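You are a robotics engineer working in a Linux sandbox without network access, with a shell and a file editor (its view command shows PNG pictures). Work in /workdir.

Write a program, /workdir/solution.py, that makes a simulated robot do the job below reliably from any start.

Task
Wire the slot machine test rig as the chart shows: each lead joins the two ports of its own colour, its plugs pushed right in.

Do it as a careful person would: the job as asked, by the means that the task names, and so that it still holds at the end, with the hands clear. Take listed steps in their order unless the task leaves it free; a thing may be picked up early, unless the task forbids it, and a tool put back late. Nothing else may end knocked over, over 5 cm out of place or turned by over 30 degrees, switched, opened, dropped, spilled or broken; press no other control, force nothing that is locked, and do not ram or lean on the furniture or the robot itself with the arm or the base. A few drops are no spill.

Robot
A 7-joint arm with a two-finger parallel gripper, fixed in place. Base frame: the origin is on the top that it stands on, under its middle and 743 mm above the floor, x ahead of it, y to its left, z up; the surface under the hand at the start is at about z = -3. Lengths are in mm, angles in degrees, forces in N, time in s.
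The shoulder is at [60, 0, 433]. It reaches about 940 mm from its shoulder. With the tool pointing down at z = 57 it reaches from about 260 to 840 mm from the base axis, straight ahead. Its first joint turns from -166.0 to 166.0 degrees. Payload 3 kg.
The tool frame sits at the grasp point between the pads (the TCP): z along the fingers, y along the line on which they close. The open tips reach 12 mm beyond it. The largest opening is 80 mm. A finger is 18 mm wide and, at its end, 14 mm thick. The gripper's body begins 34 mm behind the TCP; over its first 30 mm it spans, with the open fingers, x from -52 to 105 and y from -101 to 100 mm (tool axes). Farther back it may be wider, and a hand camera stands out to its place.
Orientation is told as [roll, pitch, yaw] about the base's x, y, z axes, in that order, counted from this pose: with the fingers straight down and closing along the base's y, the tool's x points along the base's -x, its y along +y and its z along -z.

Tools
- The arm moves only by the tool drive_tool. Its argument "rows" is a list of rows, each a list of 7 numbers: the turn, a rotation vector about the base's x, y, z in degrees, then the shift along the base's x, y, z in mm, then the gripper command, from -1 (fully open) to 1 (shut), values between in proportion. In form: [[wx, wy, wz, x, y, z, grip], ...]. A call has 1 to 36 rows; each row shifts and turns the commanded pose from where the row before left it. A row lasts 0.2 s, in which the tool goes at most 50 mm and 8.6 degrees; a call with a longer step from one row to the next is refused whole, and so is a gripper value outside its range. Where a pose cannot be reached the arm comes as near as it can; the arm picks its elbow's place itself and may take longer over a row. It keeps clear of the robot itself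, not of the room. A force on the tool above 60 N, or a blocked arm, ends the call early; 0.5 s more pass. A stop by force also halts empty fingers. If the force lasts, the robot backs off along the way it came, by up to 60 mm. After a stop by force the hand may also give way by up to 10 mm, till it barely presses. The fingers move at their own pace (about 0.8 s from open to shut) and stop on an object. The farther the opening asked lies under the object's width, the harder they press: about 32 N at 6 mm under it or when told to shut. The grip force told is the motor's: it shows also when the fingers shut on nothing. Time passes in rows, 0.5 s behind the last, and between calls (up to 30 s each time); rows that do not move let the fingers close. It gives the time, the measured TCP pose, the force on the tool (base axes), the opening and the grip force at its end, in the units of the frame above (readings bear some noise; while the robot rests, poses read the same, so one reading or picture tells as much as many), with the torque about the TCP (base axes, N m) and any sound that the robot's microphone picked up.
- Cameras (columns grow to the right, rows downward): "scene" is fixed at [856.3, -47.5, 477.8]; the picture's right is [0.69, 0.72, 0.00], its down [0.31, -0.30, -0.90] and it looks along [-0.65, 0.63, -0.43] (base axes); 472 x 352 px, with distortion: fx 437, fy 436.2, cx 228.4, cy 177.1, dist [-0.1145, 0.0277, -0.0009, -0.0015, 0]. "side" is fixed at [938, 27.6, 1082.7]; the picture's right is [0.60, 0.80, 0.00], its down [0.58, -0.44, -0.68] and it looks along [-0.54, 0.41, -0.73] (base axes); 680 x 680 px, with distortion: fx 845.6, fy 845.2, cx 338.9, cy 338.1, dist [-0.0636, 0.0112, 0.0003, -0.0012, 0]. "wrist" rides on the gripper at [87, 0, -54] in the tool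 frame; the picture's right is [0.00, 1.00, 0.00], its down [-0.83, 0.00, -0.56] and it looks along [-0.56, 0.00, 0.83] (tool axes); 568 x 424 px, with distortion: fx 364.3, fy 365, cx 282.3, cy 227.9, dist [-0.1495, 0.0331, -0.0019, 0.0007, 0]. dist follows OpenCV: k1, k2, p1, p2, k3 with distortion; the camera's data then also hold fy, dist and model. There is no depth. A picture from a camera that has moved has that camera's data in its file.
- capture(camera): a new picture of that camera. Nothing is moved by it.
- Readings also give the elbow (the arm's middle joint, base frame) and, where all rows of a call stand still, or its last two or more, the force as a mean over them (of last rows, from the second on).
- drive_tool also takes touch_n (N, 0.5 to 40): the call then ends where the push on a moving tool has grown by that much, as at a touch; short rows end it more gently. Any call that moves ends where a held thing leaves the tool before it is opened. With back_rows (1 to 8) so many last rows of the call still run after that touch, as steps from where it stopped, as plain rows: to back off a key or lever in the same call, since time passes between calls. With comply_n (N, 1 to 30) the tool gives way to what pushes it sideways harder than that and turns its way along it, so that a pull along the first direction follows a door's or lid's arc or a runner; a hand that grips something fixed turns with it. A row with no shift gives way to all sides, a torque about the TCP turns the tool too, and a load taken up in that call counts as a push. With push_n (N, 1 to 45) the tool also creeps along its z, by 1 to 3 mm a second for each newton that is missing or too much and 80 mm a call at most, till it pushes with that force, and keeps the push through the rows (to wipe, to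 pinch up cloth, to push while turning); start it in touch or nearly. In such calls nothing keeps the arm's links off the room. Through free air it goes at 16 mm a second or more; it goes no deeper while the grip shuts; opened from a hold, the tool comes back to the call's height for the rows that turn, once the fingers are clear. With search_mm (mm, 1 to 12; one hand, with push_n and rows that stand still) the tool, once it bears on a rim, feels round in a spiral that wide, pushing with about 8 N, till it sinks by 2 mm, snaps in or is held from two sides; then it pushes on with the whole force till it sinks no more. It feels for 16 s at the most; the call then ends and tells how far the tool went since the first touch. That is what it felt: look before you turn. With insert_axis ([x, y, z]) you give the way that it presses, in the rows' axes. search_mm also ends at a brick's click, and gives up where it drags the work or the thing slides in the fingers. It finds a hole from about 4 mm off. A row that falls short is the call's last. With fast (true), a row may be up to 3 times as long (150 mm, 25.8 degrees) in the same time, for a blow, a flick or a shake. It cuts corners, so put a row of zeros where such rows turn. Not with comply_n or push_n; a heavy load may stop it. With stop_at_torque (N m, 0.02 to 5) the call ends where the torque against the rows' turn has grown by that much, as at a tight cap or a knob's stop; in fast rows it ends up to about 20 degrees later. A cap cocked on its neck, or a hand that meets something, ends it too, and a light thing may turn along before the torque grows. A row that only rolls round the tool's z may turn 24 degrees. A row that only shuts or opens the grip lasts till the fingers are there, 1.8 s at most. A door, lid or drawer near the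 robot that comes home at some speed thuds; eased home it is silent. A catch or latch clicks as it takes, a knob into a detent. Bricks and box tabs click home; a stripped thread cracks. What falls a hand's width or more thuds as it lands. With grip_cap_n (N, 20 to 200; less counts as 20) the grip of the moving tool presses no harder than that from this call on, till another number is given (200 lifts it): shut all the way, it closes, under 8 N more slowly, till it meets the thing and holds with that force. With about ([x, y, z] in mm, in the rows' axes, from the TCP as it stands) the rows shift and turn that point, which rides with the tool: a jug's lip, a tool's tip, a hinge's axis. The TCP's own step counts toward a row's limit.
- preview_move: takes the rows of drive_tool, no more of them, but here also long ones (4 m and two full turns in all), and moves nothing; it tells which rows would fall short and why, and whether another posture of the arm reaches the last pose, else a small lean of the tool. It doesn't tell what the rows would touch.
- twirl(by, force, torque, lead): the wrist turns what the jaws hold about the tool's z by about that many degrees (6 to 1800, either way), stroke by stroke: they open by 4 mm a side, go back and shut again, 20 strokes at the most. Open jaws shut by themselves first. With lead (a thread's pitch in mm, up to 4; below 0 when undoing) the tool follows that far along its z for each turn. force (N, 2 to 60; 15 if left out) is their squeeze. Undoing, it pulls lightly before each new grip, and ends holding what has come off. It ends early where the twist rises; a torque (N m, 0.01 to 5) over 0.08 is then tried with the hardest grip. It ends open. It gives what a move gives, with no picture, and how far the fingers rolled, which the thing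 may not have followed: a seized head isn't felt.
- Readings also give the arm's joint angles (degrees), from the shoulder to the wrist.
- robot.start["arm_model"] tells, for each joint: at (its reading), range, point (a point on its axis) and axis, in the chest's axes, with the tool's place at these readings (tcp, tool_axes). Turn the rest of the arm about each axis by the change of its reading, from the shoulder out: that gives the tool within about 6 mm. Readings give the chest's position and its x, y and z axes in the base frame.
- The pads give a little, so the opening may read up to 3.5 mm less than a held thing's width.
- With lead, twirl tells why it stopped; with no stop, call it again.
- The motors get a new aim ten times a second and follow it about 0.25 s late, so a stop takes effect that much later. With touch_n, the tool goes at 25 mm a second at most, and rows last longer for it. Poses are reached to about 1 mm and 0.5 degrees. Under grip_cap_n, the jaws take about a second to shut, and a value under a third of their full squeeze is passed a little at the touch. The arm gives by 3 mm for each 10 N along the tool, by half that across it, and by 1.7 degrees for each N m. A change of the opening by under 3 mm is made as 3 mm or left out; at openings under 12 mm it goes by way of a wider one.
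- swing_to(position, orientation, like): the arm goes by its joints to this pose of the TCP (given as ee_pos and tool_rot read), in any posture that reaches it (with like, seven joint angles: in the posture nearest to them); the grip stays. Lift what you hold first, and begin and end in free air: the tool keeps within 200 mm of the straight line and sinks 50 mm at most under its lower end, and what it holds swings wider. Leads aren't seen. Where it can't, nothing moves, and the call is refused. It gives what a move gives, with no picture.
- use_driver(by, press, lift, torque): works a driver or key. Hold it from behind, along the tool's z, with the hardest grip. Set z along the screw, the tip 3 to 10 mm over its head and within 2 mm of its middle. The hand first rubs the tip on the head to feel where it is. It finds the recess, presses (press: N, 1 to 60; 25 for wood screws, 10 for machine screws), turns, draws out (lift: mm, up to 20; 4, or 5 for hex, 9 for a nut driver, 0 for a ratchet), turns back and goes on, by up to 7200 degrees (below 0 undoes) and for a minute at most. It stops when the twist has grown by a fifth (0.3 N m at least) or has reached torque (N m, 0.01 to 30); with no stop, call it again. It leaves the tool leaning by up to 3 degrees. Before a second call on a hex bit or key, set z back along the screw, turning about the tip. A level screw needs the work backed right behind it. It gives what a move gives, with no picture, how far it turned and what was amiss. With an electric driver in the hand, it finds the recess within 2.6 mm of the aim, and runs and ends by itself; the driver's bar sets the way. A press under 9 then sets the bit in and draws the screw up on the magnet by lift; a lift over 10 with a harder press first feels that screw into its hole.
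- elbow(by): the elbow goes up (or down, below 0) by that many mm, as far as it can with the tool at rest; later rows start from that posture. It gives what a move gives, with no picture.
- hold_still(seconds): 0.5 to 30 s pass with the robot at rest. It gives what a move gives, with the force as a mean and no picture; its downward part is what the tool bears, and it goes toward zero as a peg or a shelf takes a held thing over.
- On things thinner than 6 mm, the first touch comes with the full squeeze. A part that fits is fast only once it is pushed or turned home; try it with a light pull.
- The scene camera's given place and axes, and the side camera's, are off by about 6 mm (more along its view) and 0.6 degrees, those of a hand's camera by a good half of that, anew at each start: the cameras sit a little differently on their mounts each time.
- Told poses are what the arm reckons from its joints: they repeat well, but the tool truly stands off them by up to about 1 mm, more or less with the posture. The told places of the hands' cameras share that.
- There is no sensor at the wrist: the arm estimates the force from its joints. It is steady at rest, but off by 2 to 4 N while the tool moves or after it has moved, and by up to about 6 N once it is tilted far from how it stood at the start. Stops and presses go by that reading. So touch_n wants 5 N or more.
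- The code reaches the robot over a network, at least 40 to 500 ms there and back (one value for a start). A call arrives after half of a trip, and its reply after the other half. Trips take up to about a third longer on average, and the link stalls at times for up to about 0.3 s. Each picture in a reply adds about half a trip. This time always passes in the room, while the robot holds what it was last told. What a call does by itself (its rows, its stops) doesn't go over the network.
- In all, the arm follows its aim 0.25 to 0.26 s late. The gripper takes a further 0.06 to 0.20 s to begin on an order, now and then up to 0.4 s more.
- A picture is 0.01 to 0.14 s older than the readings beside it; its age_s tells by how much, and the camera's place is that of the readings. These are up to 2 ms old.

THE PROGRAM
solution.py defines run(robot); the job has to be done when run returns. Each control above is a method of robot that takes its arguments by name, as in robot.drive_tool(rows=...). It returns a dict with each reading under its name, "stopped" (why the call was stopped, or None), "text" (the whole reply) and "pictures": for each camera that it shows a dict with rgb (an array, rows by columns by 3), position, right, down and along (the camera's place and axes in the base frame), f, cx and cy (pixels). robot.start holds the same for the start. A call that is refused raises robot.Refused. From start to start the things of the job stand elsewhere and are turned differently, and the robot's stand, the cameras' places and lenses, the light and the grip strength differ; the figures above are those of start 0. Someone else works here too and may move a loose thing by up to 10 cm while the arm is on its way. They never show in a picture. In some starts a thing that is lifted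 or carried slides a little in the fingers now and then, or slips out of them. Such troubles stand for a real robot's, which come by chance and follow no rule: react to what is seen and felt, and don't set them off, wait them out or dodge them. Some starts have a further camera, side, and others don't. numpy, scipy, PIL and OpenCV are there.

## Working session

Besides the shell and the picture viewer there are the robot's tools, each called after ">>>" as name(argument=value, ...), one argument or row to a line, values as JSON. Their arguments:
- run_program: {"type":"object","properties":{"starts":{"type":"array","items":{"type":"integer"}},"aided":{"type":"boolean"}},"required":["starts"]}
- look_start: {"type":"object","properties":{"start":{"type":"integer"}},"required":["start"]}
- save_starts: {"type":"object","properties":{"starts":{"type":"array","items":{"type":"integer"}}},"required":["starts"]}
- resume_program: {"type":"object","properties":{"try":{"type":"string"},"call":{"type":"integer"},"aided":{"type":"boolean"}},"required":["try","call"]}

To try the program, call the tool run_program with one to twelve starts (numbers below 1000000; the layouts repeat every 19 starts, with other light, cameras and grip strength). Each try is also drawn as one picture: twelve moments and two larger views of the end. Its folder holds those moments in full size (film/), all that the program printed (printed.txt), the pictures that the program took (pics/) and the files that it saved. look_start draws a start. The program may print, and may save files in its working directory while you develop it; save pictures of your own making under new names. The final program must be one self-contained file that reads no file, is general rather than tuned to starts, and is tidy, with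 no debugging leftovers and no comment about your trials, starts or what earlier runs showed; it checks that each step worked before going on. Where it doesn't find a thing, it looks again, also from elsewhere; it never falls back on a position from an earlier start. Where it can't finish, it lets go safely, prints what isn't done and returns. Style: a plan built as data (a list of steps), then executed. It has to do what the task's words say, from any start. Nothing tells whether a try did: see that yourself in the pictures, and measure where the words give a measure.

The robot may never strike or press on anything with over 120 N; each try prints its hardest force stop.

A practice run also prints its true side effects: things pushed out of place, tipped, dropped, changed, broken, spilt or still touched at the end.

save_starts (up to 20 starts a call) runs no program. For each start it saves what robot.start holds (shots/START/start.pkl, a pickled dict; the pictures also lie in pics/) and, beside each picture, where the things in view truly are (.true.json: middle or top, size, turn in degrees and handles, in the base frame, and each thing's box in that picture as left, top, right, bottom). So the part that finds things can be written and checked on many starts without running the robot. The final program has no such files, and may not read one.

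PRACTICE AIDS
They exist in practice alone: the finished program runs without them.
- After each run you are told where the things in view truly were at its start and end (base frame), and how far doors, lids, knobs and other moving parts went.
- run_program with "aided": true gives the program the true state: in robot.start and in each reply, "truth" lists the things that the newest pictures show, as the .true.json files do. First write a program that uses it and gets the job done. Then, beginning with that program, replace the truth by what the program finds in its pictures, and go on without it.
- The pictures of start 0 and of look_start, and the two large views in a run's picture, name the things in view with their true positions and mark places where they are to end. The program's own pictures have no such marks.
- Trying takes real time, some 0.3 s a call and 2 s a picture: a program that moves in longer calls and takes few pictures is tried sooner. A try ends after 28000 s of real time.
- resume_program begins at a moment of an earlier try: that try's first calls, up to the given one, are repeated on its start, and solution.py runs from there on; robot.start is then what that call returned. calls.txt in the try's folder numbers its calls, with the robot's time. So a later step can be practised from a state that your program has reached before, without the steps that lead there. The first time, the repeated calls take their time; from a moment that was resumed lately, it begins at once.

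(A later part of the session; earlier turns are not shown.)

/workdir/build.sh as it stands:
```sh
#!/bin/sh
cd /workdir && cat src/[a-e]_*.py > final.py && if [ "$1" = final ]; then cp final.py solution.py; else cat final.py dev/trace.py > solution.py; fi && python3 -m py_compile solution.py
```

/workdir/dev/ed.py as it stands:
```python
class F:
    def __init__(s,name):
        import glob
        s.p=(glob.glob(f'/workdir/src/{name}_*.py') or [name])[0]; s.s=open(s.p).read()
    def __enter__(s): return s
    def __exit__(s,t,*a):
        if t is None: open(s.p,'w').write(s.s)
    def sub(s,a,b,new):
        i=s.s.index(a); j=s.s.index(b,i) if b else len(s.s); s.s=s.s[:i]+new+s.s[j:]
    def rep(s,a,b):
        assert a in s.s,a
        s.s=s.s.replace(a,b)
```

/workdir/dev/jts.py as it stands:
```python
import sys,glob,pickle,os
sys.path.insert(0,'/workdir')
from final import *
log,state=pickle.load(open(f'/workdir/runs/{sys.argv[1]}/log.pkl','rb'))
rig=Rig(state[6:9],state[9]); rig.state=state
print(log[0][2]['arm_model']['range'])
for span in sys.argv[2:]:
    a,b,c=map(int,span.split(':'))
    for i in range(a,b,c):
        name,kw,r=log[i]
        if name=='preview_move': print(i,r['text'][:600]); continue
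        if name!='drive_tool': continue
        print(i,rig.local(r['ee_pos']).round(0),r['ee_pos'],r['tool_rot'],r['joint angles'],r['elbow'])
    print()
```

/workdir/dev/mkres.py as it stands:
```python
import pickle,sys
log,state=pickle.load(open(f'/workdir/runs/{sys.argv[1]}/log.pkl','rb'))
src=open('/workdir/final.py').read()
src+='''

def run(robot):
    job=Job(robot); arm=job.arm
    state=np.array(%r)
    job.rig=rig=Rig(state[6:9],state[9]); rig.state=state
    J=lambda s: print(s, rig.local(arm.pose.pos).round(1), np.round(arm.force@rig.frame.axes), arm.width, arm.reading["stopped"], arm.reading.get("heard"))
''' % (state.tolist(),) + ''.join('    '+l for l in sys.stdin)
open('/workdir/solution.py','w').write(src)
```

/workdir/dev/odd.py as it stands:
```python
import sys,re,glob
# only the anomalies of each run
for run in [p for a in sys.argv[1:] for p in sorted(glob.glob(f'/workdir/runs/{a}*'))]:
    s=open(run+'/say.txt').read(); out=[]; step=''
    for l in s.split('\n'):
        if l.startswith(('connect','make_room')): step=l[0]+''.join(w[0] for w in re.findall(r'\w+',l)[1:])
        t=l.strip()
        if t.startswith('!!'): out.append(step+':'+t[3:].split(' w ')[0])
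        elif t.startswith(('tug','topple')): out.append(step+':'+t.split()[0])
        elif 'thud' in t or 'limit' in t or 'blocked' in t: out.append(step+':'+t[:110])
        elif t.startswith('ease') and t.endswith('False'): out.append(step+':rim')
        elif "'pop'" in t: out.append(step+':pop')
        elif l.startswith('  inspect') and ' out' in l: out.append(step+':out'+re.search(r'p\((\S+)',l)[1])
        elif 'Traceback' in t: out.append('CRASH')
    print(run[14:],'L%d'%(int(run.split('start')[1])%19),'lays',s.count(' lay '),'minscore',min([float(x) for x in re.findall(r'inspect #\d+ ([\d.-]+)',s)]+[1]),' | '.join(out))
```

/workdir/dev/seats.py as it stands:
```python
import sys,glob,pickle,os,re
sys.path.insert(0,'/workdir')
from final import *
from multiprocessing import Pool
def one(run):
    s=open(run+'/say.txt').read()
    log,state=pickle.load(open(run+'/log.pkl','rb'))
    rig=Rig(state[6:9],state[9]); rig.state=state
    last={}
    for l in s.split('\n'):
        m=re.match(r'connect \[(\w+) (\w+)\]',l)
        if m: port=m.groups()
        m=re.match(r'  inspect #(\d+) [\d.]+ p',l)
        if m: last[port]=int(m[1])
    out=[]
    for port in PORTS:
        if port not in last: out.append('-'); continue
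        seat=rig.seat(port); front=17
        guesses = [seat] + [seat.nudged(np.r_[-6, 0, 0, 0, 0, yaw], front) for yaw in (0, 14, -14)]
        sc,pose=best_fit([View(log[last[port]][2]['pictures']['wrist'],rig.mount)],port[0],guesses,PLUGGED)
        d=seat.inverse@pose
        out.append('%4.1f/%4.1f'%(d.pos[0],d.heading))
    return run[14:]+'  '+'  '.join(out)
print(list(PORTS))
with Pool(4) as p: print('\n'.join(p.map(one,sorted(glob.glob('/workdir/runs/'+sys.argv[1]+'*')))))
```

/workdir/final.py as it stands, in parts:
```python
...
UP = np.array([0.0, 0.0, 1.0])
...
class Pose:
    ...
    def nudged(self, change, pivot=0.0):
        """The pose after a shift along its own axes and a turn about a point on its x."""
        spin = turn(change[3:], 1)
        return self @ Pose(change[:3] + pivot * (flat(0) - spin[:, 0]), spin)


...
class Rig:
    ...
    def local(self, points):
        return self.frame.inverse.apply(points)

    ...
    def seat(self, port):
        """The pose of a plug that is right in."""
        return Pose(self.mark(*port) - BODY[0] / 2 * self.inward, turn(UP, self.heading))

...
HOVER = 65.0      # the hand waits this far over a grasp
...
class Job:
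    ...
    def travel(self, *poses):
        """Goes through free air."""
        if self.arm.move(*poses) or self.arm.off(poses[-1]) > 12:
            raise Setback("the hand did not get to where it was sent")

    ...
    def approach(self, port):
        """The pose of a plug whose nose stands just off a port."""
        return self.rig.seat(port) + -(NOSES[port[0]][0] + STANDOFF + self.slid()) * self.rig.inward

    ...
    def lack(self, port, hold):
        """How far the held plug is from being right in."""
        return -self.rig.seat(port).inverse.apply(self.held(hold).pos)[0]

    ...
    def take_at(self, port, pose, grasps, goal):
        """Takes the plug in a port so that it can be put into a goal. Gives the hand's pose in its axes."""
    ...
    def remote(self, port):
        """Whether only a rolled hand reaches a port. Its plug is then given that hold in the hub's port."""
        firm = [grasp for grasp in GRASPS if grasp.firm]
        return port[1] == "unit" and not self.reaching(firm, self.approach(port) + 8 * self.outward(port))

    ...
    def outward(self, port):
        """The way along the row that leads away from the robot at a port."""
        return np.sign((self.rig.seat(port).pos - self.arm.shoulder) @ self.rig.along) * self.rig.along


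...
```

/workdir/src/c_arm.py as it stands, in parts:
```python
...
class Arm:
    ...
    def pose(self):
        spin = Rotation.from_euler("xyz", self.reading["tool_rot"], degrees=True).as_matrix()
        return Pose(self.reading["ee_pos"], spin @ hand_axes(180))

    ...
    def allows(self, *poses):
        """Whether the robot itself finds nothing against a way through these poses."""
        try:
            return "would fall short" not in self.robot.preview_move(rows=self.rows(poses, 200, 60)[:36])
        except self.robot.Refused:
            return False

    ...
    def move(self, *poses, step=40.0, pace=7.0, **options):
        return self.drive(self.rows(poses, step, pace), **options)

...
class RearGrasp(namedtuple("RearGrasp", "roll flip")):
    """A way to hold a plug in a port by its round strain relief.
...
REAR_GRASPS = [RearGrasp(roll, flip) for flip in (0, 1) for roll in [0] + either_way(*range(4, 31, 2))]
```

```bash
cd /workdir && python3 dev/mkres.py 043_start11402 <<'E'
J=lambda s: print(s, rig.local(arm.pose.pos).round(), np.round(arm.reading["joint angles"]), arm.reading["elbow"], arm.reading["clock"])
J("start"); p0=arm.pose
hub=(rig.seat(("blue","hub"))+ -6*rig.inward).nudged(np.r_[0,0,0,0,4,9],20); far=("blue","unit"); g=RearGrasp(-26,0)
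for k in range(2):
    arm.reading=robot.elbow(by=150); J("elbow"); print(arm.reading["text"][-200:], arm.reading["stopped"], list(arm.reading.get("pictures",[])))
    arm.reading=robot.elbow(by=150); J("elbow")
    job.travel((hub+HOVER*UP)@g.hold); J("hover")
    arm.move((hub+40*UP)@g.hold,step=4,touch_n=8); J("low")
    way=job.way(job.approach(("blue","hub")),job.approach(far))
    arm.move(*[(p+12*UP)@g.hold for p in way],step=5,pace=4,touch_n=14); J("far")
    for roll in (-22,-24,-26,-28):
        print(roll,[arm.allows((job.approach(far)+m*job.outward(far))@RearGrasp(roll,0).hold) for m in (0,2,5,10)])
    job.travel(p0); J("start")
E
```

```text
(no output)
```

>>> resume_program(
  try="043_start11402",
  call=99,
)

```text
start 11402: the program ran to its end; ended at 195 s after 48 calls; force stops 0; side effects: none; picture: runs/045_start11402/film.png
truly, at the start (base frame, mm): red lead middle [345.0, -395.0, 0.0]; red plug middle [556.0, -393.0, 4.0], turned -51.0 degrees; red plug middle [136.0, -318.0, 4.0], turned 47.0 degrees; yellow lead middle [345.0, -332.0, 0.0]; yellow plug middle [396.0, -266.0, 4.0], turned 6.0 degrees; yellow plug middle [286.0, -259.0, 4.0], turned 5.0 degrees; green lead middle [632.0, -358.0, 3.0]; green plug middle [556.0, -306.0, 5.0], turned 14.0 degrees; green plug middle [699.0, -278.0, 4.0], turned -14.0 degrees; blue lead middle [668.0, -348.0, 0.0]; blue plug middle [511.0, -257.0, 4.0], turned 5.0 degrees; blue plug middle [827.0, -253.0, 4.0], turned -8.0 degrees; wiring chart middle [609.0, 97.0, 130.0], turned -12.0 degrees
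truly, at the end (base frame, mm): red lead middle [345.0, -395.0, 0.0]; red plug middle [556.0, -393.0, 4.0], turned -51.0 degrees; red plug middle [136.0, -318.0, 4.0], turned 47.0 degrees; yellow lead middle [345.0, -332.0, 0.0]; yellow plug middle [396.0, -266.0, 4.0], turned 6.0 degrees; yellow plug middle [286.0, -259.0, 4.0], turned 5.0 degrees; green lead middle [632.0, -357.0, 0.0]; green plug middle [555.0, -303.0, 4.0], turned 16.0 degrees; green plug middle [699.0, -279.0, 4.0], turned -13.0 degrees; blue lead middle [593.0, -329.0, 8.0]; blue plug middle [510.0, -257.0, 4.0], turned 4.0 degrees; blue plug middle [542.0, -226.0, 29.0], turned 9.0 degrees; wiring chart middle [609.0, 97.0, 130.0], turned -12.0 degrees
truly, parts that move: white pizza box inner wall turns from 90 (shut) to 0 (open) degrees: 0 at the start, 0 to 0 on the way, 0 at the end
start [ 24. -43.  99.] [ 15.  49. -40. 115.  37.  45.  42.] [344.8, 22.1, 591.2] 141.3
elbow [ 24. -43.  99.] [ -9.  40. -16. 117.   8.  38.  60.] [316.1, -63.1, 625.1] 142.7
 38.2, 60.5]
elbow: [316.1, -63.1, 625.1]
out of reach, approached as far as the arm can: row 1
chest position: [0.2, 0.2, 432.9]
chest axes: [[1.0, -0.0001, 0.0], [0.0001, 1.0, 0.0], [0.0, 0.0, 1.0]] None []
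elbow [ 25. -43.  99.] [ -9.  40. -16. 117.   9.  38.  60.] [317.2, -63.1, 625.0] 143.6
hover [ 30. -47. 103.] [-60.  43.  30. 135.  15. -15.  25.] [232.1, -209.9, 613.9] 145.8
low [ 29. -49.  76.] [-59.  48.  29. 133.  14. -17.  24.] [240.1, -222.1, 591.1] 147.8
far [341. -59.  73.] [-18.  80.  -1.  50.  19.  26.  58.] [369.0, -103.1, 407.0] 164.5
-22 [False, False, False, False]
-24 [True, False, False, False]
-26 [True, True, False, False]
-28 [True, True, True, False]
start [ 25. -43. 100.] [-10.  40. -15. 117.   8.  38.  61.] [314.8, -66.9, 626.0] 168.2
elbow [ 25. -43. 100.] [-10.  40. -15. 116.   8.  38.  61.] [314.8, -66.9, 626.0] 169.1
5, 7.6, 38.4, 61.2]
elbow: [314.8, -66.9, 626.0]
out of reach, approached as far as the arm can: row 1
chest position: [0.2, 0.2, 432.9]
chest axes: [[1.0, 0.0, 0.0], [0.0, 1.0, 0.0], [0.0, 0.0, 1.0]] None []
elbow [ 25. -43. 100.] [-10.  40. -15. 116.   8.  38.  61.] [314.8, -66.9, 626.0] 170.0
hover [ 29. -48. 102.] [-59.  43.  30. 135.  13. -15.  27.] [232.0, -210.3, 614.2] 172.6
low [ 29. -48.  77.] [-58.  48.  28. 133.  12. -17.  26.] [241.0, -220.0, 592.1] 174.6
far [341. -59.  74.] [-19.  80.   0.  50.  18.  26.  58.] [367.9, -104.8, 408.9] 191.2
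-22 [False, False, False, False]
-24 [False, False, False, False]
-26 [True, True, False, False]
-28 [True, True, True, False]
start [ 25. -42.  99.] [-11.  39. -14. 117.   7.  38.  62.] [312.9, -69.0, 627.0] 194.9
```

```bash
cd /workdir && python3 dev/jts.py 043_start9502 194:216:1 | cut -c1-150;  python3 dev/jts.py 043_start11402 194:210:2 | cut -c1-150;  python3 dev/jts.py 043_start9502 120:130:1 176:184:1 | cut -c1-200
```

```text
[[-164.0, 164.0], [-99.0, 99.0], [-164.0, 164.0], [6.0, 174.0], [-164.0, 164.0], [-33.0, 179.0], [-209.0, 119.0]]
194 [199. -68.  62.] [712.4, -273.5, 59.1] [25.9, 0.0, -90.3] [-30.3, 58.6, 11.1, 95.7, 31.7, 3.2, 32.6] [336.9, -144.1, 529.1]
195 [340. -59.  61.] [853.7, -264.9, 58.3] [25.9, 0.1, -90.4] [-16.5, 82.7, -4.3, 46.6, 24.5, 27.7, 54.8] [369.0, -98.0, 391.8]
197 [342. -59.  33.] [855.5, -265.0, 30.5] [26.0, 1.0, -91.1] [-21.4, 98.8, 8.2, 21.5, 4.7, 36.0, 63.7] [343.0, -98.0, 303.9]
198 [342. -59.  34.] [855.5, -265.0, 30.6] [26.0, 1.0, -91.0] [-21.3, 98.8, 8.1, 21.5, 4.8, 36.0, 63.7] [344.2, -97.9, 304.0]
199 [343. -54.  33.] [856.5, -260.4, 29.6] [26.1, 1.3, -90.7] [-21.6, 92.7, 7.5, 32.8, 6.7, 30.9, 62.3] [353.9, -105.0, 337.0]
200 [343. -54.  33.] [856.1, -260.4, 29.9] [26.2, 1.1, -90.9] [-21.6, 91.6, 7.3, 34.7, 6.8, 29.8, 62.6] [355.0, -105.9, 342.2]
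201 [342. -54.  33.] [855.6, -260.5, 30.3] [25.8, 1.3, -91.3] [-21.6, 91.5, 7.1, 34.8, 6.8, 30.2, 63.2] [355.0, -106.1, 343.0]
202 [342. -54.  34.] [855.4, -260.6, 31.0] [26.0, 1.0, -91.1] [-21.6, 90.6, 7.0, 36.4, 6.8, 29.2, 63.0] [357.1, -107.1, 347.9]
203 [342. -52.  34.] [855.6, -258.5, 31.4] [26.2, 1.2, -90.5] [-21.8, 90.3, 7.5, 37.1, 6.9, 28.9, 62.0] [356.9, -107.1, 350.1]
204 [342. -52.  34.] [855.3, -258.5, 31.3] [25.8, 1.3, -90.9] [-21.7, 90.4, 7.3, 36.7, 6.9, 29.4, 62.6] [357.3, -106.9, 348.9]
205 [342. -51.  35.] [855.1, -257.6, 32.1] [26.0, 1.0, -90.6] [-21.7, 89.6, 7.3, 38.2, 6.9, 28.5, 62.3] [358.0, -107.0, 354.1]
206 [341. -51.  35.] [854.7, -257.6, 32.3] [26.0, 0.9, -90.8] [-21.6, 89.1, 7.1, 39.2, 6.9, 27.9, 62.5] [359.1, -108.0, 356.1]
207 [341. -51.  35.] [854.8, -257.4, 32.2] [26.1, 0.7, -91.0] [-21.6, 88.6, 6.9, 40.2, 6.9, 27.2, 62.8] [358.9, -108.0, 359.0]
208 [341. -51.  36.] [854.3, -257.4, 32.7] [25.9, 1.2, -90.9] [-21.8, 88.6, 7.2, 39.9, 7.1, 28.0, 62.5] [358.9, -108.0, 359.0]
209 [340. -50.  36.] [853.9, -256.5, 32.6] [26.1, 1.3, -90.9] [-21.9, 88.2, 7.4, 40.8, 7.2, 27.4, 62.3] [359.0, -109.1, 361.0]
210 [340. -50.  37.] [853.7, -256.2, 33.8] [26.2, 1.1, -91.0] [-21.8, 87.4, 7.2, 42.2, 7.2, 26.5, 62.5] [360.0, -109.2, 365.9]
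211 [340. -50.  37.] [853.4, -256.1, 34.2] [26.3, 1.0, -91.2] [-21.8, 87.0, 7.1, 43.0, 7.3, 26.0, 62.7] [361.0, -109.0, 368.1]
212 [340. -50.  38.] [853.7, -255.9, 35.2] [25.6, 1.3, -90.9] [-21.7, 87.4, 7.1, 41.8, 7.2, 27.6, 62.6] [360.3, -109.0, 366.2]
213 [340. -49.  38.] [853.7, -255.8, 35.0] [25.7, 1.4, -90.7] [-21.8, 87.4, 7.3, 41.7, 7.3, 27.6, 62.2] [359.9, -108.9, 364.9]
214 [340. -47.  37.] [853.9, -253.8, 33.9] [25.7, 1.4, -90.7] [-21.7, 87.4, 7.3, 42.0, 7.3, 27.3, 62.3] [361.2, -108.0, 366.1]
215 [340. -47.  47.] [853.4, -253.6, 44.4] [25.7, 1.4, -90.7] [-22.0, 84.3, 7.3, 46.2, 7.6, 26.2, 62.2] [362.7, -111.0, 383.0]

[[-164.0, 164.0], [-99.0, 99.0], [-164.0, 164.0], [6.0, 174.0], [-164.0, 164.0], [-33.0, 179.0], [-209.0, 119.0]]
194 [341. -59.  61.] [854.8, -263.7, 57.9] [25.8, 0.0, -90.6] [-6.9, 86.6, -25.6, 43.1, 52.8, 33.8, 47.2] [373.0, -74.0, 377.9]
196 [343. -56.  34.] [857.2, -260.4, 31.2] [25.8, 0.1, -89.8] [-14.0, 96.6, -16.4, 25.9, 35.9, 35.8, 55.9] [350.1, -96.9, 318.0]
198 [344. -51.  34.] [857.8, -256.1, 31.5] [26.1, -0.3, -90.3] [-13.0, 92.4, -13.8, 33.4, 34.4, 31.9, 55.0] [360.1, -90.0, 339.9]
200 [344. -50.  34.] [857.6, -254.8, 31.4] [26.0, 0.1, -90.2] [-13.0, 92.1, -13.5, 34.0, 34.6, 32.0, 54.6] [360.1, -89.0, 341.2]
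202 [344. -50.  34.] [857.6, -254.2, 31.8] [26.2, -0.5, -89.9] [-12.6, 91.0, -13.5, 36.0, 35.0, 30.8, 53.7] [362.9, -87.1, 347.1]
204 [343. -49.  34.] [856.9, -253.2, 31.5] [26.1, -0.1, -90.1] [-12.6, 90.7, -13.2, 36.5, 35.2, 30.8, 53.6] [363.1, -87.1, 349.1]
206 [343. -48.  35.] [856.7, -252.3, 31.9] [26.1, -0.2, -90.2] [-12.4, 90.3, -13.2, 37.4, 35.3, 30.4, 53.5] [364.0, -86.1, 351.1]
208 [342. -43.  34.] [856.0, -248.0, 31.7] [26.1, -0.1, -90.3] [-11.8, 88.9, -12.8, 40.0, 35.7, 29.2, 53.0] [367.1, -83.2, 359.0]

[[-164.0, 164.0], [-99.0, 99.0], [-164.0, 164.0], [6.0, 174.0], [-164.0, 164.0], [-33.0, 179.0], [-209.0, 119.0]]
120 would fall short: row 4, 5 (row 4: the arm is stretched; short by 148.0 mm and 5.0 degrees; no clear posture reaches the last pose from here)
121 would fall short: row 4 (row 4: the arm is stretched; short by 16.0 mm and 0.0 degrees; another posture of the arm reaches the last pose)
122 would fall short: row 4, 5 (row 4: the arm is stretched; short by 156.0 mm and 5.0 degrees; no clear posture reaches the last pose from here)
123 would fall short: row 4 (row 4: the arm is stretched; short by 12.0 mm and 0.0 degrees; another posture of the arm reaches the last pose)
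124 would fall short: row 4, 5 (row 4: the arm is stretched; short by 163.0 mm and 5.0 degrees; no clear posture reaches the last pose from here)
125 would fall short: row 4 (row 4: the arm is stretched; short by 9.0 mm and 0.0 degrees; another posture of the arm reaches the last pose)
126 would fall short: row 3, 4, 5 (row 3: the arm is stretched; short by 9.0 mm and 0.0 degrees; no clear posture reaches the last pose from here)
127 would fall short: row 4 (row 4: joint 2 at its end (1 is at the shoulder); short by 6.0 mm and 0.0 degrees; another posture of the arm reaches the last pose)
128 would fall short: row 3, 4, 5 (row 3: the arm is stretched; short by 17.0 mm and 0.0 degrees; no clear posture reaches the last pose from here)
129 would fall short: row 4 (row 4: the arm is stretched; short by 3.0 mm and 0.0 degrees; another posture of the arm reaches the last pose)

176 would fall short: row 4, 5 (row 4: the arm is stretched; short by 133.0 mm and 4.0 degrees; no clear posture reaches the last pose from here)
177 would fall short: row 4, 5 (row 4: the arm is stretched; short by 11.0 mm and 0.0 degrees; no clear posture reaches the last pose from here)
178 would fall short: row 4, 5 (row 4: the arm is stretched; short by 141.0 mm and 5.0 degrees; no clear posture reaches the last pose from here)
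179 would fall short: row 4 (row 4: the arm is stretched; short by 8.0 mm and 0.0 degrees; another posture of the arm reaches the last pose)
180 would fall short: row 4, 5 (row 4: the arm is stretched; short by 148.0 mm and 5.0 degrees; no clear posture reaches the last pose from here)
181 would fall short: row 4 (row 4: the arm is stretched; short by 4.0 mm and 0.0 degrees; another posture of the arm reaches the last pose)
182 would fall short: row 4, 5 (row 4: the arm is stretched; short by 156.0 mm and 5.0 degrees; no clear posture reaches the last pose from here)
183 every row is in reach
```

```bash
cd /workdir && PYTHONPATH=dev python3 - <<'E'
from ed import F
with F('c') as f:
    f.rep('''    def off(self, pose):
''','''    def raise_elbow(self):
        self.reading = self.robot.elbow(by=150)

    def off(self, pose):
''')
with F('d') as f:
    f.rep("itertools.product((10, 2), grasps)","itertools.product((10, 6, 2), grasps)")
    f.rep('''        hold = self.take_at(hub, pose, REAR_GRASPS, port)
''','''        self.arm.raise_elbow()
        hold = self.take_at(hub, pose, self.rear_grasps(port), port)
''')
    f.rep("REAR_GRASPS, port","self.rear_grasps(port), port")
    f.rep('''    def way(self, start, goal):
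''','''    def rear_grasps(self, port):
        """The grasps by the strain relief. For a remote port, the fingers have to point away from the robot."""
        side = self.remote(port) * self.outward(port) @ self.rig.along
        return [grasp for grasp in REAR_GRASPS if grasp.roll * side <= 0]

    def way(self, start, goal):
''')
    f.rep('''        The hand comes into its roll from the opposite one, so that the wrist bends back and does not turn over.
''','''        The hand starts from the opposite roll with the elbow up, so that the wrist bends back and does not turn over.
''')
    f.rep('''        The arm yields under a load, so the hand is kept straight by its readings and gives way sideways.
        """
        arm, inward, thrust = self.arm, self.rig.inward, self.thrust()
        straight = self.rig.seat(port).nudged(np.r_[0, 0, 0, rock]) @ hold
''','''        The arm yields under a load, so the hand is kept straight by its readings and gives way sideways.
        A round strain relief leaves the plug's roll open, so the hand rolls to and fro when such a plug resists.
        """
        arm, inward, thrust = self.arm, self.rig.inward, self.thrust()
        straight = self.rig.seat(port).nudged(np.r_[0, 0, 0, rock]) @ hold
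        if self.grasp.taper and thrust > 14 and "snap" not in arm.sounds and self.lack(port, hold) > 2:
            rolled = self.rig.seat(port).nudged(np.r_[0, 0, 0, next(self.rolls), rock[1:]]) @ hold
            straight = rolled if arm.allows(rolled + -self.lack(port, hold) * inward) else straight
''')
    f.rep('''        self.topples = 0
''','''        self.topples = 0
        self.rolls = itertools.cycle((4, 0, -4, 0))
''')
E
./build.sh; awk 'length>120{print FILENAME": "FNR}' src/*.py; grep -n "REAR_GRASPS\|rear_grasps" src/*.py
```

```text
src/c_arm.py:251:REAR_GRASPS = [RearGrasp(roll, flip) for flip in (0, 1) for roll in [0] + either_way(*range(4, 31, 2))]
src/d_job.py:239:    def rear_grasps(self, port):
src/d_job.py:242:        return [grasp for grasp in REAR_GRASPS if grasp.roll * side <= 0]
src/d_job.py:716:        hold = self.take_at(hub, pose, self.rear_grasps(port), port)
src/d_job.py:734:            self.push(port, self.take_at(port, pose, self.rear_grasps(port), port))
src/d_job.py:743:            self.push(port, self.take_at(port, self.rig.seat(port), self.rear_grasps(port), port))
```

>>> run_program(
  starts=[9501,9502,11401,13301,13302,15213,9500,9504,9509,9512],
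)

```text
start 9501: the program ran to its end; ended at 663 s after 541 calls; force stops 0; side effects: none; picture: runs/046_start9501/film.png
truly, at the start (base frame, mm): red lead middle [331.0, -329.0, -3.0]; red plug middle [518.0, -218.0, 2.0], turned -37.0 degrees; red plug middle [199.0, -280.0, 2.0], turned -27.0 degrees; yellow lead middle [280.0, -279.0, -2.0]; yellow plug middle [360.0, -219.0, 2.0], turned -36.0 degrees; yellow plug middle [245.0, -206.0, 2.0], turned -14.0 degrees; green lead middle [721.0, -236.0, 4.0]; green plug middle [670.0, -168.0, 2.0], turned 3.0 degrees; green plug middle [759.0, -173.0, 6.0], turned -2.0 degrees; blue lead middle [729.0, -207.0, -2.0]; blue plug middle [550.0, -135.0, 2.0], turned 35.0 degrees; blue plug middle [858.0, -85.0, 2.0], turned 1.0 degrees
truly, at the end (base frame, mm): red lead middle [355.0, -238.0, 6.0]; red plug middle [492.0, -123.0, 25.0], turned 11.0 degrees; red plug middle [177.0, -184.0, 25.0], turned 11.0 degrees; yellow lead middle [393.0, -208.0, 19.0]; yellow plug middle [445.0, -131.0, 25.0], turned 10.0 degrees; yellow plug middle [315.0, -156.0, 25.0], turned 11.0 degrees; green lead middle [667.0, -150.0, 16.0]; green plug middle [587.0, -104.0, 25.0], turned 12.0 degrees; green plug middle [717.0, -78.0, 26.0], turned 10.0 degrees; blue lead middle [718.0, -155.0, 10.0]; blue plug middle [540.0, -115.0, 25.0], turned 12.0 degrees; blue plug middle [854.0, -54.0, 25.0], turned 9.0 degrees; wiring chart middle [367.0, 202.0, 128.0], turned 13.0 degrees
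All eight plugs are in.

start 9502: the program ran to its end; ended at 628 s after 502 calls; force stops 0; side effects: none; picture: runs/046_start9502/film.png
truly, at the start (base frame, mm): red lead middle [332.0, -404.0, -1.0]; red plug middle [513.0, -396.0, 4.0], turned -29.0 degrees; red plug middle [135.0, -316.0, 4.0], turned 43.0 degrees; yellow lead middle [345.0, -333.0, 0.0]; yellow plug middle [390.0, -270.0, 4.0], turned 13.0 degrees; yellow plug middle [284.0, -257.0, 4.0], turned 8.0 degrees; green lead middle [630.0, -358.0, 3.0]; green plug middle [556.0, -307.0, 5.0], turned 12.0 degrees; green plug middle [698.0, -277.0, 4.0], turned -16.0 degrees; blue lead middle [668.0, -348.0, 0.0]; blue plug middle [511.0, -257.0, 4.0], turned 5.0 degrees; blue plug middle [827.0, -253.0, 4.0], turned -8.0 degrees
truly, at the end (base frame, mm): red lead middle [330.0, -301.0, 9.0]; red plug middle [490.0, -221.0, 27.0], turned 0.0 degrees; red plug middle [169.0, -219.0, 27.0], turned 0.0 degrees; yellow lead middle [375.0, -285.0, 24.0]; yellow plug middle [442.0, -219.0, 28.0], turned -1.0 degrees; yellow plug middle [310.0, -218.0, 28.0], turned 0.0 degrees; green lead middle [653.0, -286.0, 22.0]; green plug middle [586.0, -220.0, 28.0], turned 0.0 degrees; green plug middle [719.0, -220.0, 27.0], turned 0.0 degrees; blue lead middle [703.0, -308.0, 9.0]; blue plug middle [538.0, -221.0, 27.0], turned 0.0 degrees; blue plug middle [859.0, -223.0, 28.0], turned -2.0 degrees; wiring chart middle [609.0, 97.0, 130.0], turned -12.0 degrees
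truly, parts that move: white pizza box inner wall turns from 90 (shut) to 0 (open) degrees: 0 at the start, 0 to 0 on the way, 0 at the end
All eight plugs are in.

start 11401: the program ran to its end; ended at 650 s after 546 calls; force stops 0; side effects: none; picture: runs/046_start11401/film.png
truly, at the start (base frame, mm): red lead middle [329.0, -328.0, -3.0]; red plug middle [518.0, -218.0, 2.0], turned -39.0 degrees; red plug middle [196.0, -279.0, 2.0], turned -26.0 degrees; yellow lead middle [281.0, -278.0, -2.0]; yellow plug middle [360.0, -218.0, 2.0], turned -35.0 degrees; yellow plug middle [246.0, -205.0, 2.0], turned -15.0 degrees; green lead middle [722.0, -235.0, 4.0]; green plug middle [670.0, -167.0, 2.0], turned 4.0 degrees; green plug middle [759.0, -171.0, 5.0], turned -1.0 degrees; blue lead middle [731.0, -208.0, -2.0]; blue plug middle [550.0, -135.0, 2.0], turned 35.0 degrees; blue plug middle [859.0, -91.0, 2.0], turned 5.0 degrees; wiring chart middle [367.0, 202.0, 128.0], turned 13.0 degrees
truly, at the end (base frame, mm): red lead middle [355.0, -238.0, 7.0]; red plug middle [492.0, -123.0, 25.0], turned 11.0 degrees; red plug middle [177.0, -184.0, 25.0], turned 11.0 degrees; yellow lead middle [393.0, -208.0, 18.0]; yellow plug middle [445.0, -131.0, 25.0], turned 10.0 degrees; yellow plug middle [315.0, -156.0, 25.0], turned 11.0 degrees; green lead middle [670.0, -146.0, 13.0]; green plug middle [587.0, -103.0, 25.0], turned 11.0 degrees; green plug middle [717.0, -78.0, 25.0], turned 10.0 degrees; blue lead middle [722.0, -153.0, 8.0]; blue plug middle [541.0, -115.0, 25.0], turned 13.0 degrees; blue plug middle [855.0, -54.0, 25.0], turned 11.0 degrees; wiring chart middle [367.0, 202.0, 128.0], turned 13.0 degrees
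All eight plugs are in.

start 13301: the program ran to its end; ended at 604 s after 485 calls; force stops 0; side effects: none; picture: runs/046_start13301/film.png
truly, at the start (base frame, mm): red lead middle [331.0, -331.0, -3.0]; red plug middle [516.0, -219.0, 2.0], turned -35.0 degrees; red plug middle [199.0, -281.0, 2.0], turned -27.0 degrees; yellow lead middle [279.0, -278.0, -2.0]; yellow plug middle [360.0, -219.0, 2.0], turned -36.0 degrees; yellow plug middle [245.0, -205.0, 2.0], turned -15.0 degrees; green lead middle [723.0, -234.0, 4.0]; green plug middle [669.0, -167.0, 2.0], turned 4.0 degrees; green plug middle [759.0, -169.0, 5.0], turned 0.0 degrees; blue lead middle [730.0, -205.0, -2.0]; blue plug middle [550.0, -134.0, 2.0], turned 36.0 degrees; blue plug middle [860.0, -83.0, 2.0], turned 1.0 degrees; wiring chart middle [367.0, 202.0, 128.0], turned 13.0 degrees
truly, at the end (base frame, mm): red lead middle [356.0, -238.0, 6.0]; red plug middle [492.0, -123.0, 25.0], turned 11.0 degrees; red plug middle [177.0, -184.0, 25.0], turned 11.0 degrees; yellow lead middle [393.0, -208.0, 20.0]; yellow plug middle [445.0, -131.0, 25.0], turned 11.0 degrees; yellow plug middle [315.0, -156.0, 26.0], turned 11.0 degrees; green lead middle [670.0, -148.0, 15.0]; green plug middle [587.0, -104.0, 25.0], turned 12.0 degrees; green plug middle [716.0, -78.0, 25.0], turned 9.0 degrees; blue lead middle [720.0, -154.0, 9.0]; blue plug middle [540.0, -114.0, 25.0], turned 11.0 degrees; blue plug middle [854.0, -54.0, 25.0], turned 9.0 degrees; wiring chart middle [367.0, 202.0, 128.0], turned 13.0 degrees
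truly, parts that move: white pizza box inner wall turns from 90 (shut) to 0 (open) degrees: 0 at the start, 0 to 0 on the way, 0 at the end
All eight plugs are in.

start 13302: the program ran to its end; ended at 664 s after 626 calls; force stops 0; side effects: none; picture: runs/046_start13302/film.png
truly, at the start (base frame, mm): red lead middle [342.0, -388.0, 0.0]; red plug middle [559.0, -394.0, 4.0], turned -60.0 degrees; red plug middle [135.0, -310.0, 4.0], turned 45.0 degrees; yellow lead middle [346.0, -332.0, 0.0]; yellow plug middle [401.0, -264.0, 4.0], turned 2.0 degrees; yellow plug middle [288.0, -261.0, 4.0], turned 3.0 degrees; green lead middle [631.0, -358.0, 3.0]; green plug middle [555.0, -306.0, 5.0], turned 15.0 degrees; green plug middle [699.0, -278.0, 4.0], turned -15.0 degrees; blue lead middle [668.0, -348.0, 0.0]; blue plug middle [511.0, -257.0, 4.0], turned 5.0 degrees; blue plug middle [827.0, -253.0, 4.0], turned -8.0 degrees
truly, at the end (base frame, mm): red lead middle [331.0, -301.0, 10.0]; red plug middle [490.0, -221.0, 27.0], turned 0.0 degrees; red plug middle [169.0, -219.0, 28.0], turned 0.0 degrees; yellow lead middle [376.0, -284.0, 22.0]; yellow plug middle [442.0, -219.0, 27.0], turned -1.0 degrees; yellow plug middle [310.0, -218.0, 27.0], turned 0.0 degrees; green lead middle [652.0, -285.0, 16.0]; green plug middle [587.0, -219.0, 27.0], turned 0.0 degrees; green plug middle [719.0, -220.0, 27.0], turned 0.0 degrees; blue lead middle [704.0, -307.0, 10.0]; blue plug middle [539.0, -221.0, 27.0], turned 0.0 degrees; blue plug middle [859.0, -223.0, 28.0], turned -2.0 degrees; wiring chart middle [609.0, 97.0, 130.0], turned -12.0 degrees
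truly, parts that move: white pizza box left front ear turns from 90 (shut) to 0 (open) degrees: -0 at the start, -0 to -0 on the way, -0 at the end
All eight plugs are in.

start 15213: the program ran to its end; ended at 552 s after 496 calls; force stops 0; side effects: none; picture: runs/046_start15213/film.png
truly, at the start (base frame, mm): red lead middle [450.0, 291.0, -3.0]; red plug middle [308.0, 393.0, 3.0], turned 101.0 degrees; red plug middle [387.0, 136.0, 3.0], turned 121.0 degrees; yellow lead middle [391.0, 298.0, -1.0]; yellow plug middle [316.0, 337.0, 3.0], turned 99.0 degrees; yellow plug middle [326.0, 271.0, 3.0], turned 70.0 degrees; green lead middle [418.0, 544.0, -1.0]; green plug middle [344.0, 528.0, 3.0], turned 44.0 degrees; green plug middle [378.0, 631.0, 3.0], turned 60.0 degrees; blue lead middle [474.0, 514.0, -3.0]; blue plug middle [305.0, 449.0, 3.0], turned 47.0 degrees; blue plug middle [482.0, 687.0, 3.0], turned 51.0 degrees; wiring chart middle [-34.0, 463.0, 128.0], turned 90.0 degrees
truly, at the end (base frame, mm): red lead middle [338.0, 238.0, 7.0]; red plug middle [284.0, 414.0, 26.0], turned 80.0 degrees; red plug middle [232.0, 97.0, 26.0], turned 81.0 degrees; yellow lead middle [328.0, 290.0, 20.0]; yellow plug middle [274.0, 367.0, 26.0], turned 80.0 degrees; yellow plug middle [253.0, 236.0, 25.0], turned 81.0 degrees; green lead middle [373.0, 565.0, 19.0]; green plug middle [298.0, 509.0, 26.0], turned 81.0 degrees; green plug middle [319.0, 640.0, 26.0], turned 80.0 degrees; blue lead middle [403.0, 613.0, 7.0]; blue plug middle [292.0, 461.0, 26.0], turned 81.0 degrees; blue plug middle [344.0, 778.0, 26.0], turned 80.0 degrees; wiring chart middle [-34.0, 463.0, 128.0], turned 90.0 degrees
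truly, parts that move: white pizza box inner wall turns from 90 (shut) to 0 (open) degrees: 0 at the start, 0 to 0 on the way, 0 at the end
All eight plugs are in.

start 9500: the program ran to its end; ended at 660 s after 426 calls; force stops 0; side effects: none; picture: runs/046_start9500/film.png
truly, at the start (base frame, mm): red lead middle [324.0, 370.0, -1.0]; red plug middle [188.0, 473.0, 4.0], turned 111.0 degrees; red plug middle [281.0, 184.0, 4.0], turned 130.0 degrees; yellow lead middle [323.0, 387.0, 2.0]; yellow plug middle [265.0, 460.0, 5.0], turned 79.0 degrees; yellow plug middle [254.0, 305.0, 4.0], turned 122.0 degrees; green lead middle [224.0, 617.0, 0.0]; green plug middle [147.0, 573.0, 4.0], turned 80.0 degrees; green plug middle [165.0, 654.0, 4.0], turned 115.0 degrees; blue lead middle [228.0, 684.0, -1.0]; blue plug middle [193.0, 532.0, 4.0], turned 96.0 degrees; blue plug middle [76.0, 815.0, 4.0], turned 74.0 degrees; wiring chart middle [-226.0, 503.0, 130.0], turned 103.0 degrees
truly, at the end (base frame, mm): red lead middle [266.0, 307.0, 8.0]; red plug middle [147.0, 446.0, 27.0], turned 103.0 degrees; red plug middle [220.0, 134.0, 27.0], turned 103.0 degrees; yellow lead middle [236.0, 348.0, 22.0]; yellow plug middle [156.0, 399.0, 27.0], turned 102.0 degrees; yellow plug middle [187.0, 270.0, 27.0], turned 103.0 degrees; green lead middle [173.0, 618.0, 21.0]; green plug middle [123.0, 539.0, 27.0], turned 103.0 degrees; green plug middle [93.0, 669.0, 27.0], turned 103.0 degrees; blue lead middle [182.0, 671.0, 9.0]; blue plug middle [136.0, 493.0, 27.0], turned 104.0 degrees; blue plug middle [64.0, 805.0, 27.0], turned 103.0 degrees; wiring chart middle [-226.0, 503.0, 130.0], turned 103.0 degrees
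truly, parts that move: white pizza box inner wall turns from 90 (shut) to 0 (open) degrees: 0 at the start, 0 to 0 on the way, 0 at the end
All eight plugs are in.

start 9504: the program ran to its end; ended at 573 s after 445 calls; force stops 0; side effects: none; picture: runs/046_start9504/film.png
truly, at the start (base frame, mm): red lead middle [237.0, -449.0, -8.0]; red plug middle [378.0, -368.0, -2.0], turned 8.0 degrees; red plug middle [114.0, -343.0, -2.0], turned -26.0 degrees; yellow lead middle [277.0, -346.0, -6.0]; yellow plug middle [302.0, -270.0, -2.0], turned 31.0 degrees; yellow plug middle [201.0, -293.0, -2.0], turned 19.0 degrees; green lead middle [613.0, -410.0, -6.0]; green plug middle [561.0, -335.0, -2.0], turned 2.0 degrees; green plug middle [675.0, -344.0, -2.0], turned -8.0 degrees; blue lead middle [609.0, -434.0, -7.0]; blue plug middle [467.0, -363.0, -2.0], turned -33.0 degrees; blue plug middle [778.0, -352.0, -2.0], turned -1.0 degrees; wiring chart middle [572.0, 15.0, 124.0], turned -3.0 degrees
truly, at the end (base frame, mm): red lead middle [267.0, -346.0, 3.0]; red plug middle [431.0, -270.0, 21.0], turned -4.0 degrees; red plug middle [110.0, -249.0, 21.0], turned -4.0 degrees; yellow lead middle [311.0, -326.0, 16.0]; yellow plug middle [382.0, -265.0, 21.0], turned -4.0 degrees; yellow plug middle [250.0, -256.0, 21.0], turned -4.0 degrees; green lead middle [588.0, -344.0, 15.0]; green plug middle [526.0, -274.0, 21.0], turned -3.0 degrees; green plug middle [659.0, -283.0, 21.0], turned -4.0 degrees; blue lead middle [641.0, -370.0, 2.0]; blue plug middle [478.0, -273.0, 21.0], turned -4.0 degrees; blue plug middle [798.0, -294.0, 21.0], turned -5.0 degrees; wiring chart middle [572.0, 15.0, 124.0], turned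 -3.0 degrees
truly, parts that move: white pizza box inner wall turns from 90 (shut) to 0 (open) degrees: 0 at the start, 0 to 0 on the way, 0 at the end
All eight plugs are in.

start 9509: the simulator could not run this start; take another

start 9512: the program ran to its end; ended at 584 s after 469 calls; force stops 0; side effects: none; picture: runs/046_start9512/film.png
truly, at the start (base frame, mm): red lead middle [308.0, -400.0, -7.0]; red plug middle [425.0, -236.0, -2.0], turned 6.0 degrees; red plug middle [172.0, -384.0, -2.0], turned -11.0 degrees; yellow lead middle [331.0, -333.0, -6.0]; yellow plug middle [377.0, -255.0, -2.0], turned 6.0 degrees; yellow plug middle [296.0, -276.0, -2.0], turned -25.0 degrees; green lead middle [690.0, -289.0, -6.0]; green plug middle [641.0, -223.0, -2.0], turned 4.0 degrees; green plug middle [684.0, -232.0, -2.0], turned 52.0 degrees; blue lead middle [648.0, -378.0, -7.0]; blue plug middle [500.0, -370.0, -2.0], turned -14.0 degrees; blue plug middle [795.0, -227.0, -2.0], turned -9.0 degrees; salami baguette middle [-105.0, -315.0, 14.0], turned 8.0 degrees; serving board middle [-107.0, -270.0, -3.0], turned 3.0 degrees; courgette baguette middle [-109.0, -223.0, 14.0], turned 0.0 degrees
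truly, at the end (base frame, mm): red lead middle [308.0, -316.0, 3.0]; red plug middle [463.0, -222.0, 21.0], turned 3.0 degrees; red plug middle [142.0, -238.0, 21.0], turned 3.0 degrees; yellow lead middle [352.0, -291.0, 15.0]; yellow plug middle [415.0, -222.0, 21.0], turned 3.0 degrees; yellow plug middle [282.0, -229.0, 21.0], turned 3.0 degrees; green lead middle [629.0, -278.0, 16.0]; green plug middle [559.0, -216.0, 22.0], turned 3.0 degrees; green plug middle [691.0, -209.0, 21.0], turned 3.0 degrees; blue lead middle [682.0, -299.0, 3.0]; blue plug middle [511.0, -220.0, 21.0], turned 3.0 degrees; blue plug middle [830.0, -204.0, 21.0], turned 1.0 degrees; wiring chart middle [516.0, 118.0, 124.0], turned 8.0 degrees
All eight plugs are in.
```

```bash
cd /workdir && ls runs/046_start9509 2>&1; [ -f runs/046_start9509/say.txt ] && tail -5 runs/046_start9509/say.txt | cut -c1-200; mkdir -p /tmp/old; [ -d runs/046_start9509 ] && [ ! -f runs/046_start9509/log.pkl ] && echo nolog; for s in 9501 9502 11401 13301 13302 15213 9500 9504 9512; do python3 dev/odd.py 046_start$s | cut -c1-600; python3 dev/brief.py 046_start$s | grep -o "R(-.*" | cut -c1-330; done
```

```text
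ls: cannot access 'runs/046_start9509': No such file or directory
046_start9501 L1 lays 4 minscore 0.62 
R(-14,0) | out 7.5 7.8 | hold #144 [0 -0.6 -0.5] w 7.8 s0.81 [0 -1.2 -0] w0 7.5 | ease 18:4.9 | push snap@28 | inspect #175 0.65 p(1.3 -0.1 0.1)
046_start9502 L2 lays 1 minscore 0.61 cbu:out-4.3
R(-28,0) | out 7.8 7.8 | hold #159 [0 -0.2 -0.6] w 7.8 s0.99 [-0 -1.5 0.5] w0 7.8 | ease 12:5.4 | push 5:5.2 12:5.2 19:5.2 23:4.9 X | inspect #186 0.90 p(-4.3 1.5 1.5) [0 5 -4] out | take P(343 -21 h-4) R(-30,0) | push snap@16 | inspect #222 0.61 p(2.1 0.3 0.1)
046_start11401 L1 lays 5 minscore 0.66 
R(-12,0) | out 8.2 8.2 | hold #140 [0 -0.1 -0.1] w 8.2 s0.99 [-0 -0.2 1.6] w0 8.2 | ease 5:6.0 | push snap@12 | inspect #159 0.84 p(0.3 1.4 -0.1)
R(-14,0)
046_start13301 L1 lays 4 minscore 0.57 
R(-14,0) | out 7.8 7.8 | hold #142 [0 0.3 -0.5] w 8.1 s0.57 [0 -1.2 2.3] w0 7.8 | ease 6:6.1 | push snap@11 | inspect #162 0.57 p(0.4 -0.3 -0.0)
046_start13302 L2 lays 3 minscore 0.53 cbh:take #393 something is in the fingers' way | cbh:take #404 something is in the fingers' way | cbh:tug
R(-28,0) | out 7.8 7.8 | hold #160 [0 -0 0.1] w 7.8 s0.97 [0 0.3 0.2] w0 7.8 | ease 6:6.0 | push snap@10 | inspect #180 0.68 p(-1.0 1.2 0.1)
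R(-28,0)
046_start15213 L13 lays 2 minscore 0.7 
R(-28,0) | out 7.5 7.5 | hold #148 [0 0 0.3] w 7.5 s0.96 [-0 0.6 -0.9] w0 7.5 | ease 2:6.1 | push snap@4 | inspect #168 0.74 p(-0.5 0.4 0.2)
R(-28,0)
046_start9500 L0 lays 2 minscore 0.65 
R(-16,0) | out 7.8 7.8 | hold #118 [0 -0.1 0.2] w 7.8 s0.85 [0 0.6 -0.2] w0 7.8 | ease 5:5.6 | push snap@11 | inspect #138 0.73 p(1.1 -0.2 -0.0)
046_start9504 L4 lays 2 minscore 0.66 
R(-14,0) | out 7.4 7.4 | hold #119 [0 -0.5 1] w 7.4 s0.95 [0 2.3 0.1] w0 7.4 | ease 16:4.3 | push snap@27 | inspect #147 0.68 p(1.3 0.1 -0.0)
046_start9512 L12 lays 3 minscore 0.63 
R(-16,0) | out 7.2 7.2 | hold #146 [0 0.2 0.6] w 7.2 s0.96 [0 1.5 -1.6] w0 7.2 | ease 9:5.7 | push snap@15 | inspect #166 0.68 p(1.2 -0.7 0.0)
```

```bash
cd /workdir && ./build.sh final && rm -rf src_c7 && cp -r src src_c7 && wc -l solution.py && grep -n -i -E "open\(|pickle|trace|debug|print|truth|trial|\bstart [0-9]|layout|TODO" solution.py | grep -v "arm.open\|def open" ; python3 -m pyflakes solution.py 2>&1 | head; python3 dev/seats.py 046
```

```text
1617 solution.py
522:    def trace(self, plug):
1357:            footprint = plug.pose.apply(skin((-29, -11, 0), (24, 11, 0), 2))
1358:            if not entering or overview.lookup(overview.others(plug.colour), footprint).sum() > 4:
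1419:            course = overview.trace(Plug(colour, self.rig.seat(other)))[-5:15:-1] if other[0] == colour else []
1455:                self.tug(owner, overview.trace(plug), overview)
1608:        print("Not done: no lead is wired, since the rig was not found.")
1615:            print(f"Not done: the {colour} plug at the {kind};", reasons.get(((colour, kind),), "it came out again"))
1617:        print("All eight plugs are in.")
python3.13: No module named pyflakes
[('yellow', 'hub'), ('red', 'hub'), ('blue', 'hub'), ('green', 'hub'), ('red', 'unit'), ('yellow', 'unit'), ('green', 'unit'), ('blue', 'unit')]
046_start11401  -0.3/-0.9   0.1/ 0.2  -1.4/ 2.1   0.1/ 0.2   0.1/ 0.2   1.8/ 0.7   2.3/-0.5   1.0/-0.7
046_start13301   0.5/-0.3  -0.0/ 0.0   0.2/ 0.4  -0.1/ 1.7   1.0/ 0.5   1.4/ 0.3   1.2/-1.2   1.0/-1.7
046_start13302   0.5/-0.5   0.5/ 0.1   0.3/ 0.2   0.0/ 0.0   0.8/-0.0   1.9/-0.2  -0.5/-0.4   0.5/-1.1
046_start15213   0.1/-0.3  -0.1/-0.3  -0.0/ 0.2   0.0/-0.2   0.2/ 0.0  -0.6/ 0.3   0.3/-0.4  -0.9/-0.3
046_start9500   0.1/-1.2   0.1/-0.4   0.5/ 0.6   0.2/-0.1   0.5/ 0.2   1.7/ 0.4   1.7/-0.3   1.3/-0.8
046_start9501   0.4/-0.8   0.3/-0.0   0.1/ 0.5  -0.5/ 0.7   0.5/ 0.1   1.7/ 0.0   1.8/-0.8   1.3/-2.1
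046_start9502   0.2/-0.6   0.5/ 0.0   0.4/ 0.1  -0.3/ 0.5   0.4/-0.0   1.6/ 0.2   3.2/-0.1   0.4/-1.6
046_start9504   0.2/-0.4   0.3/ 0.1   0.5/ 0.2   0.0/ 0.4   0.3/ 0.1   1.7/-0.1   0.5/-0.4   1.1/-1.7
046_start9512   0.6/-0.1   0.3/ 0.3   0.4/-0.2   0.2/ 0.3   0.3/ 0.0   2.2/-0.6   1.3/-0.0  -0.4/-2.2
```

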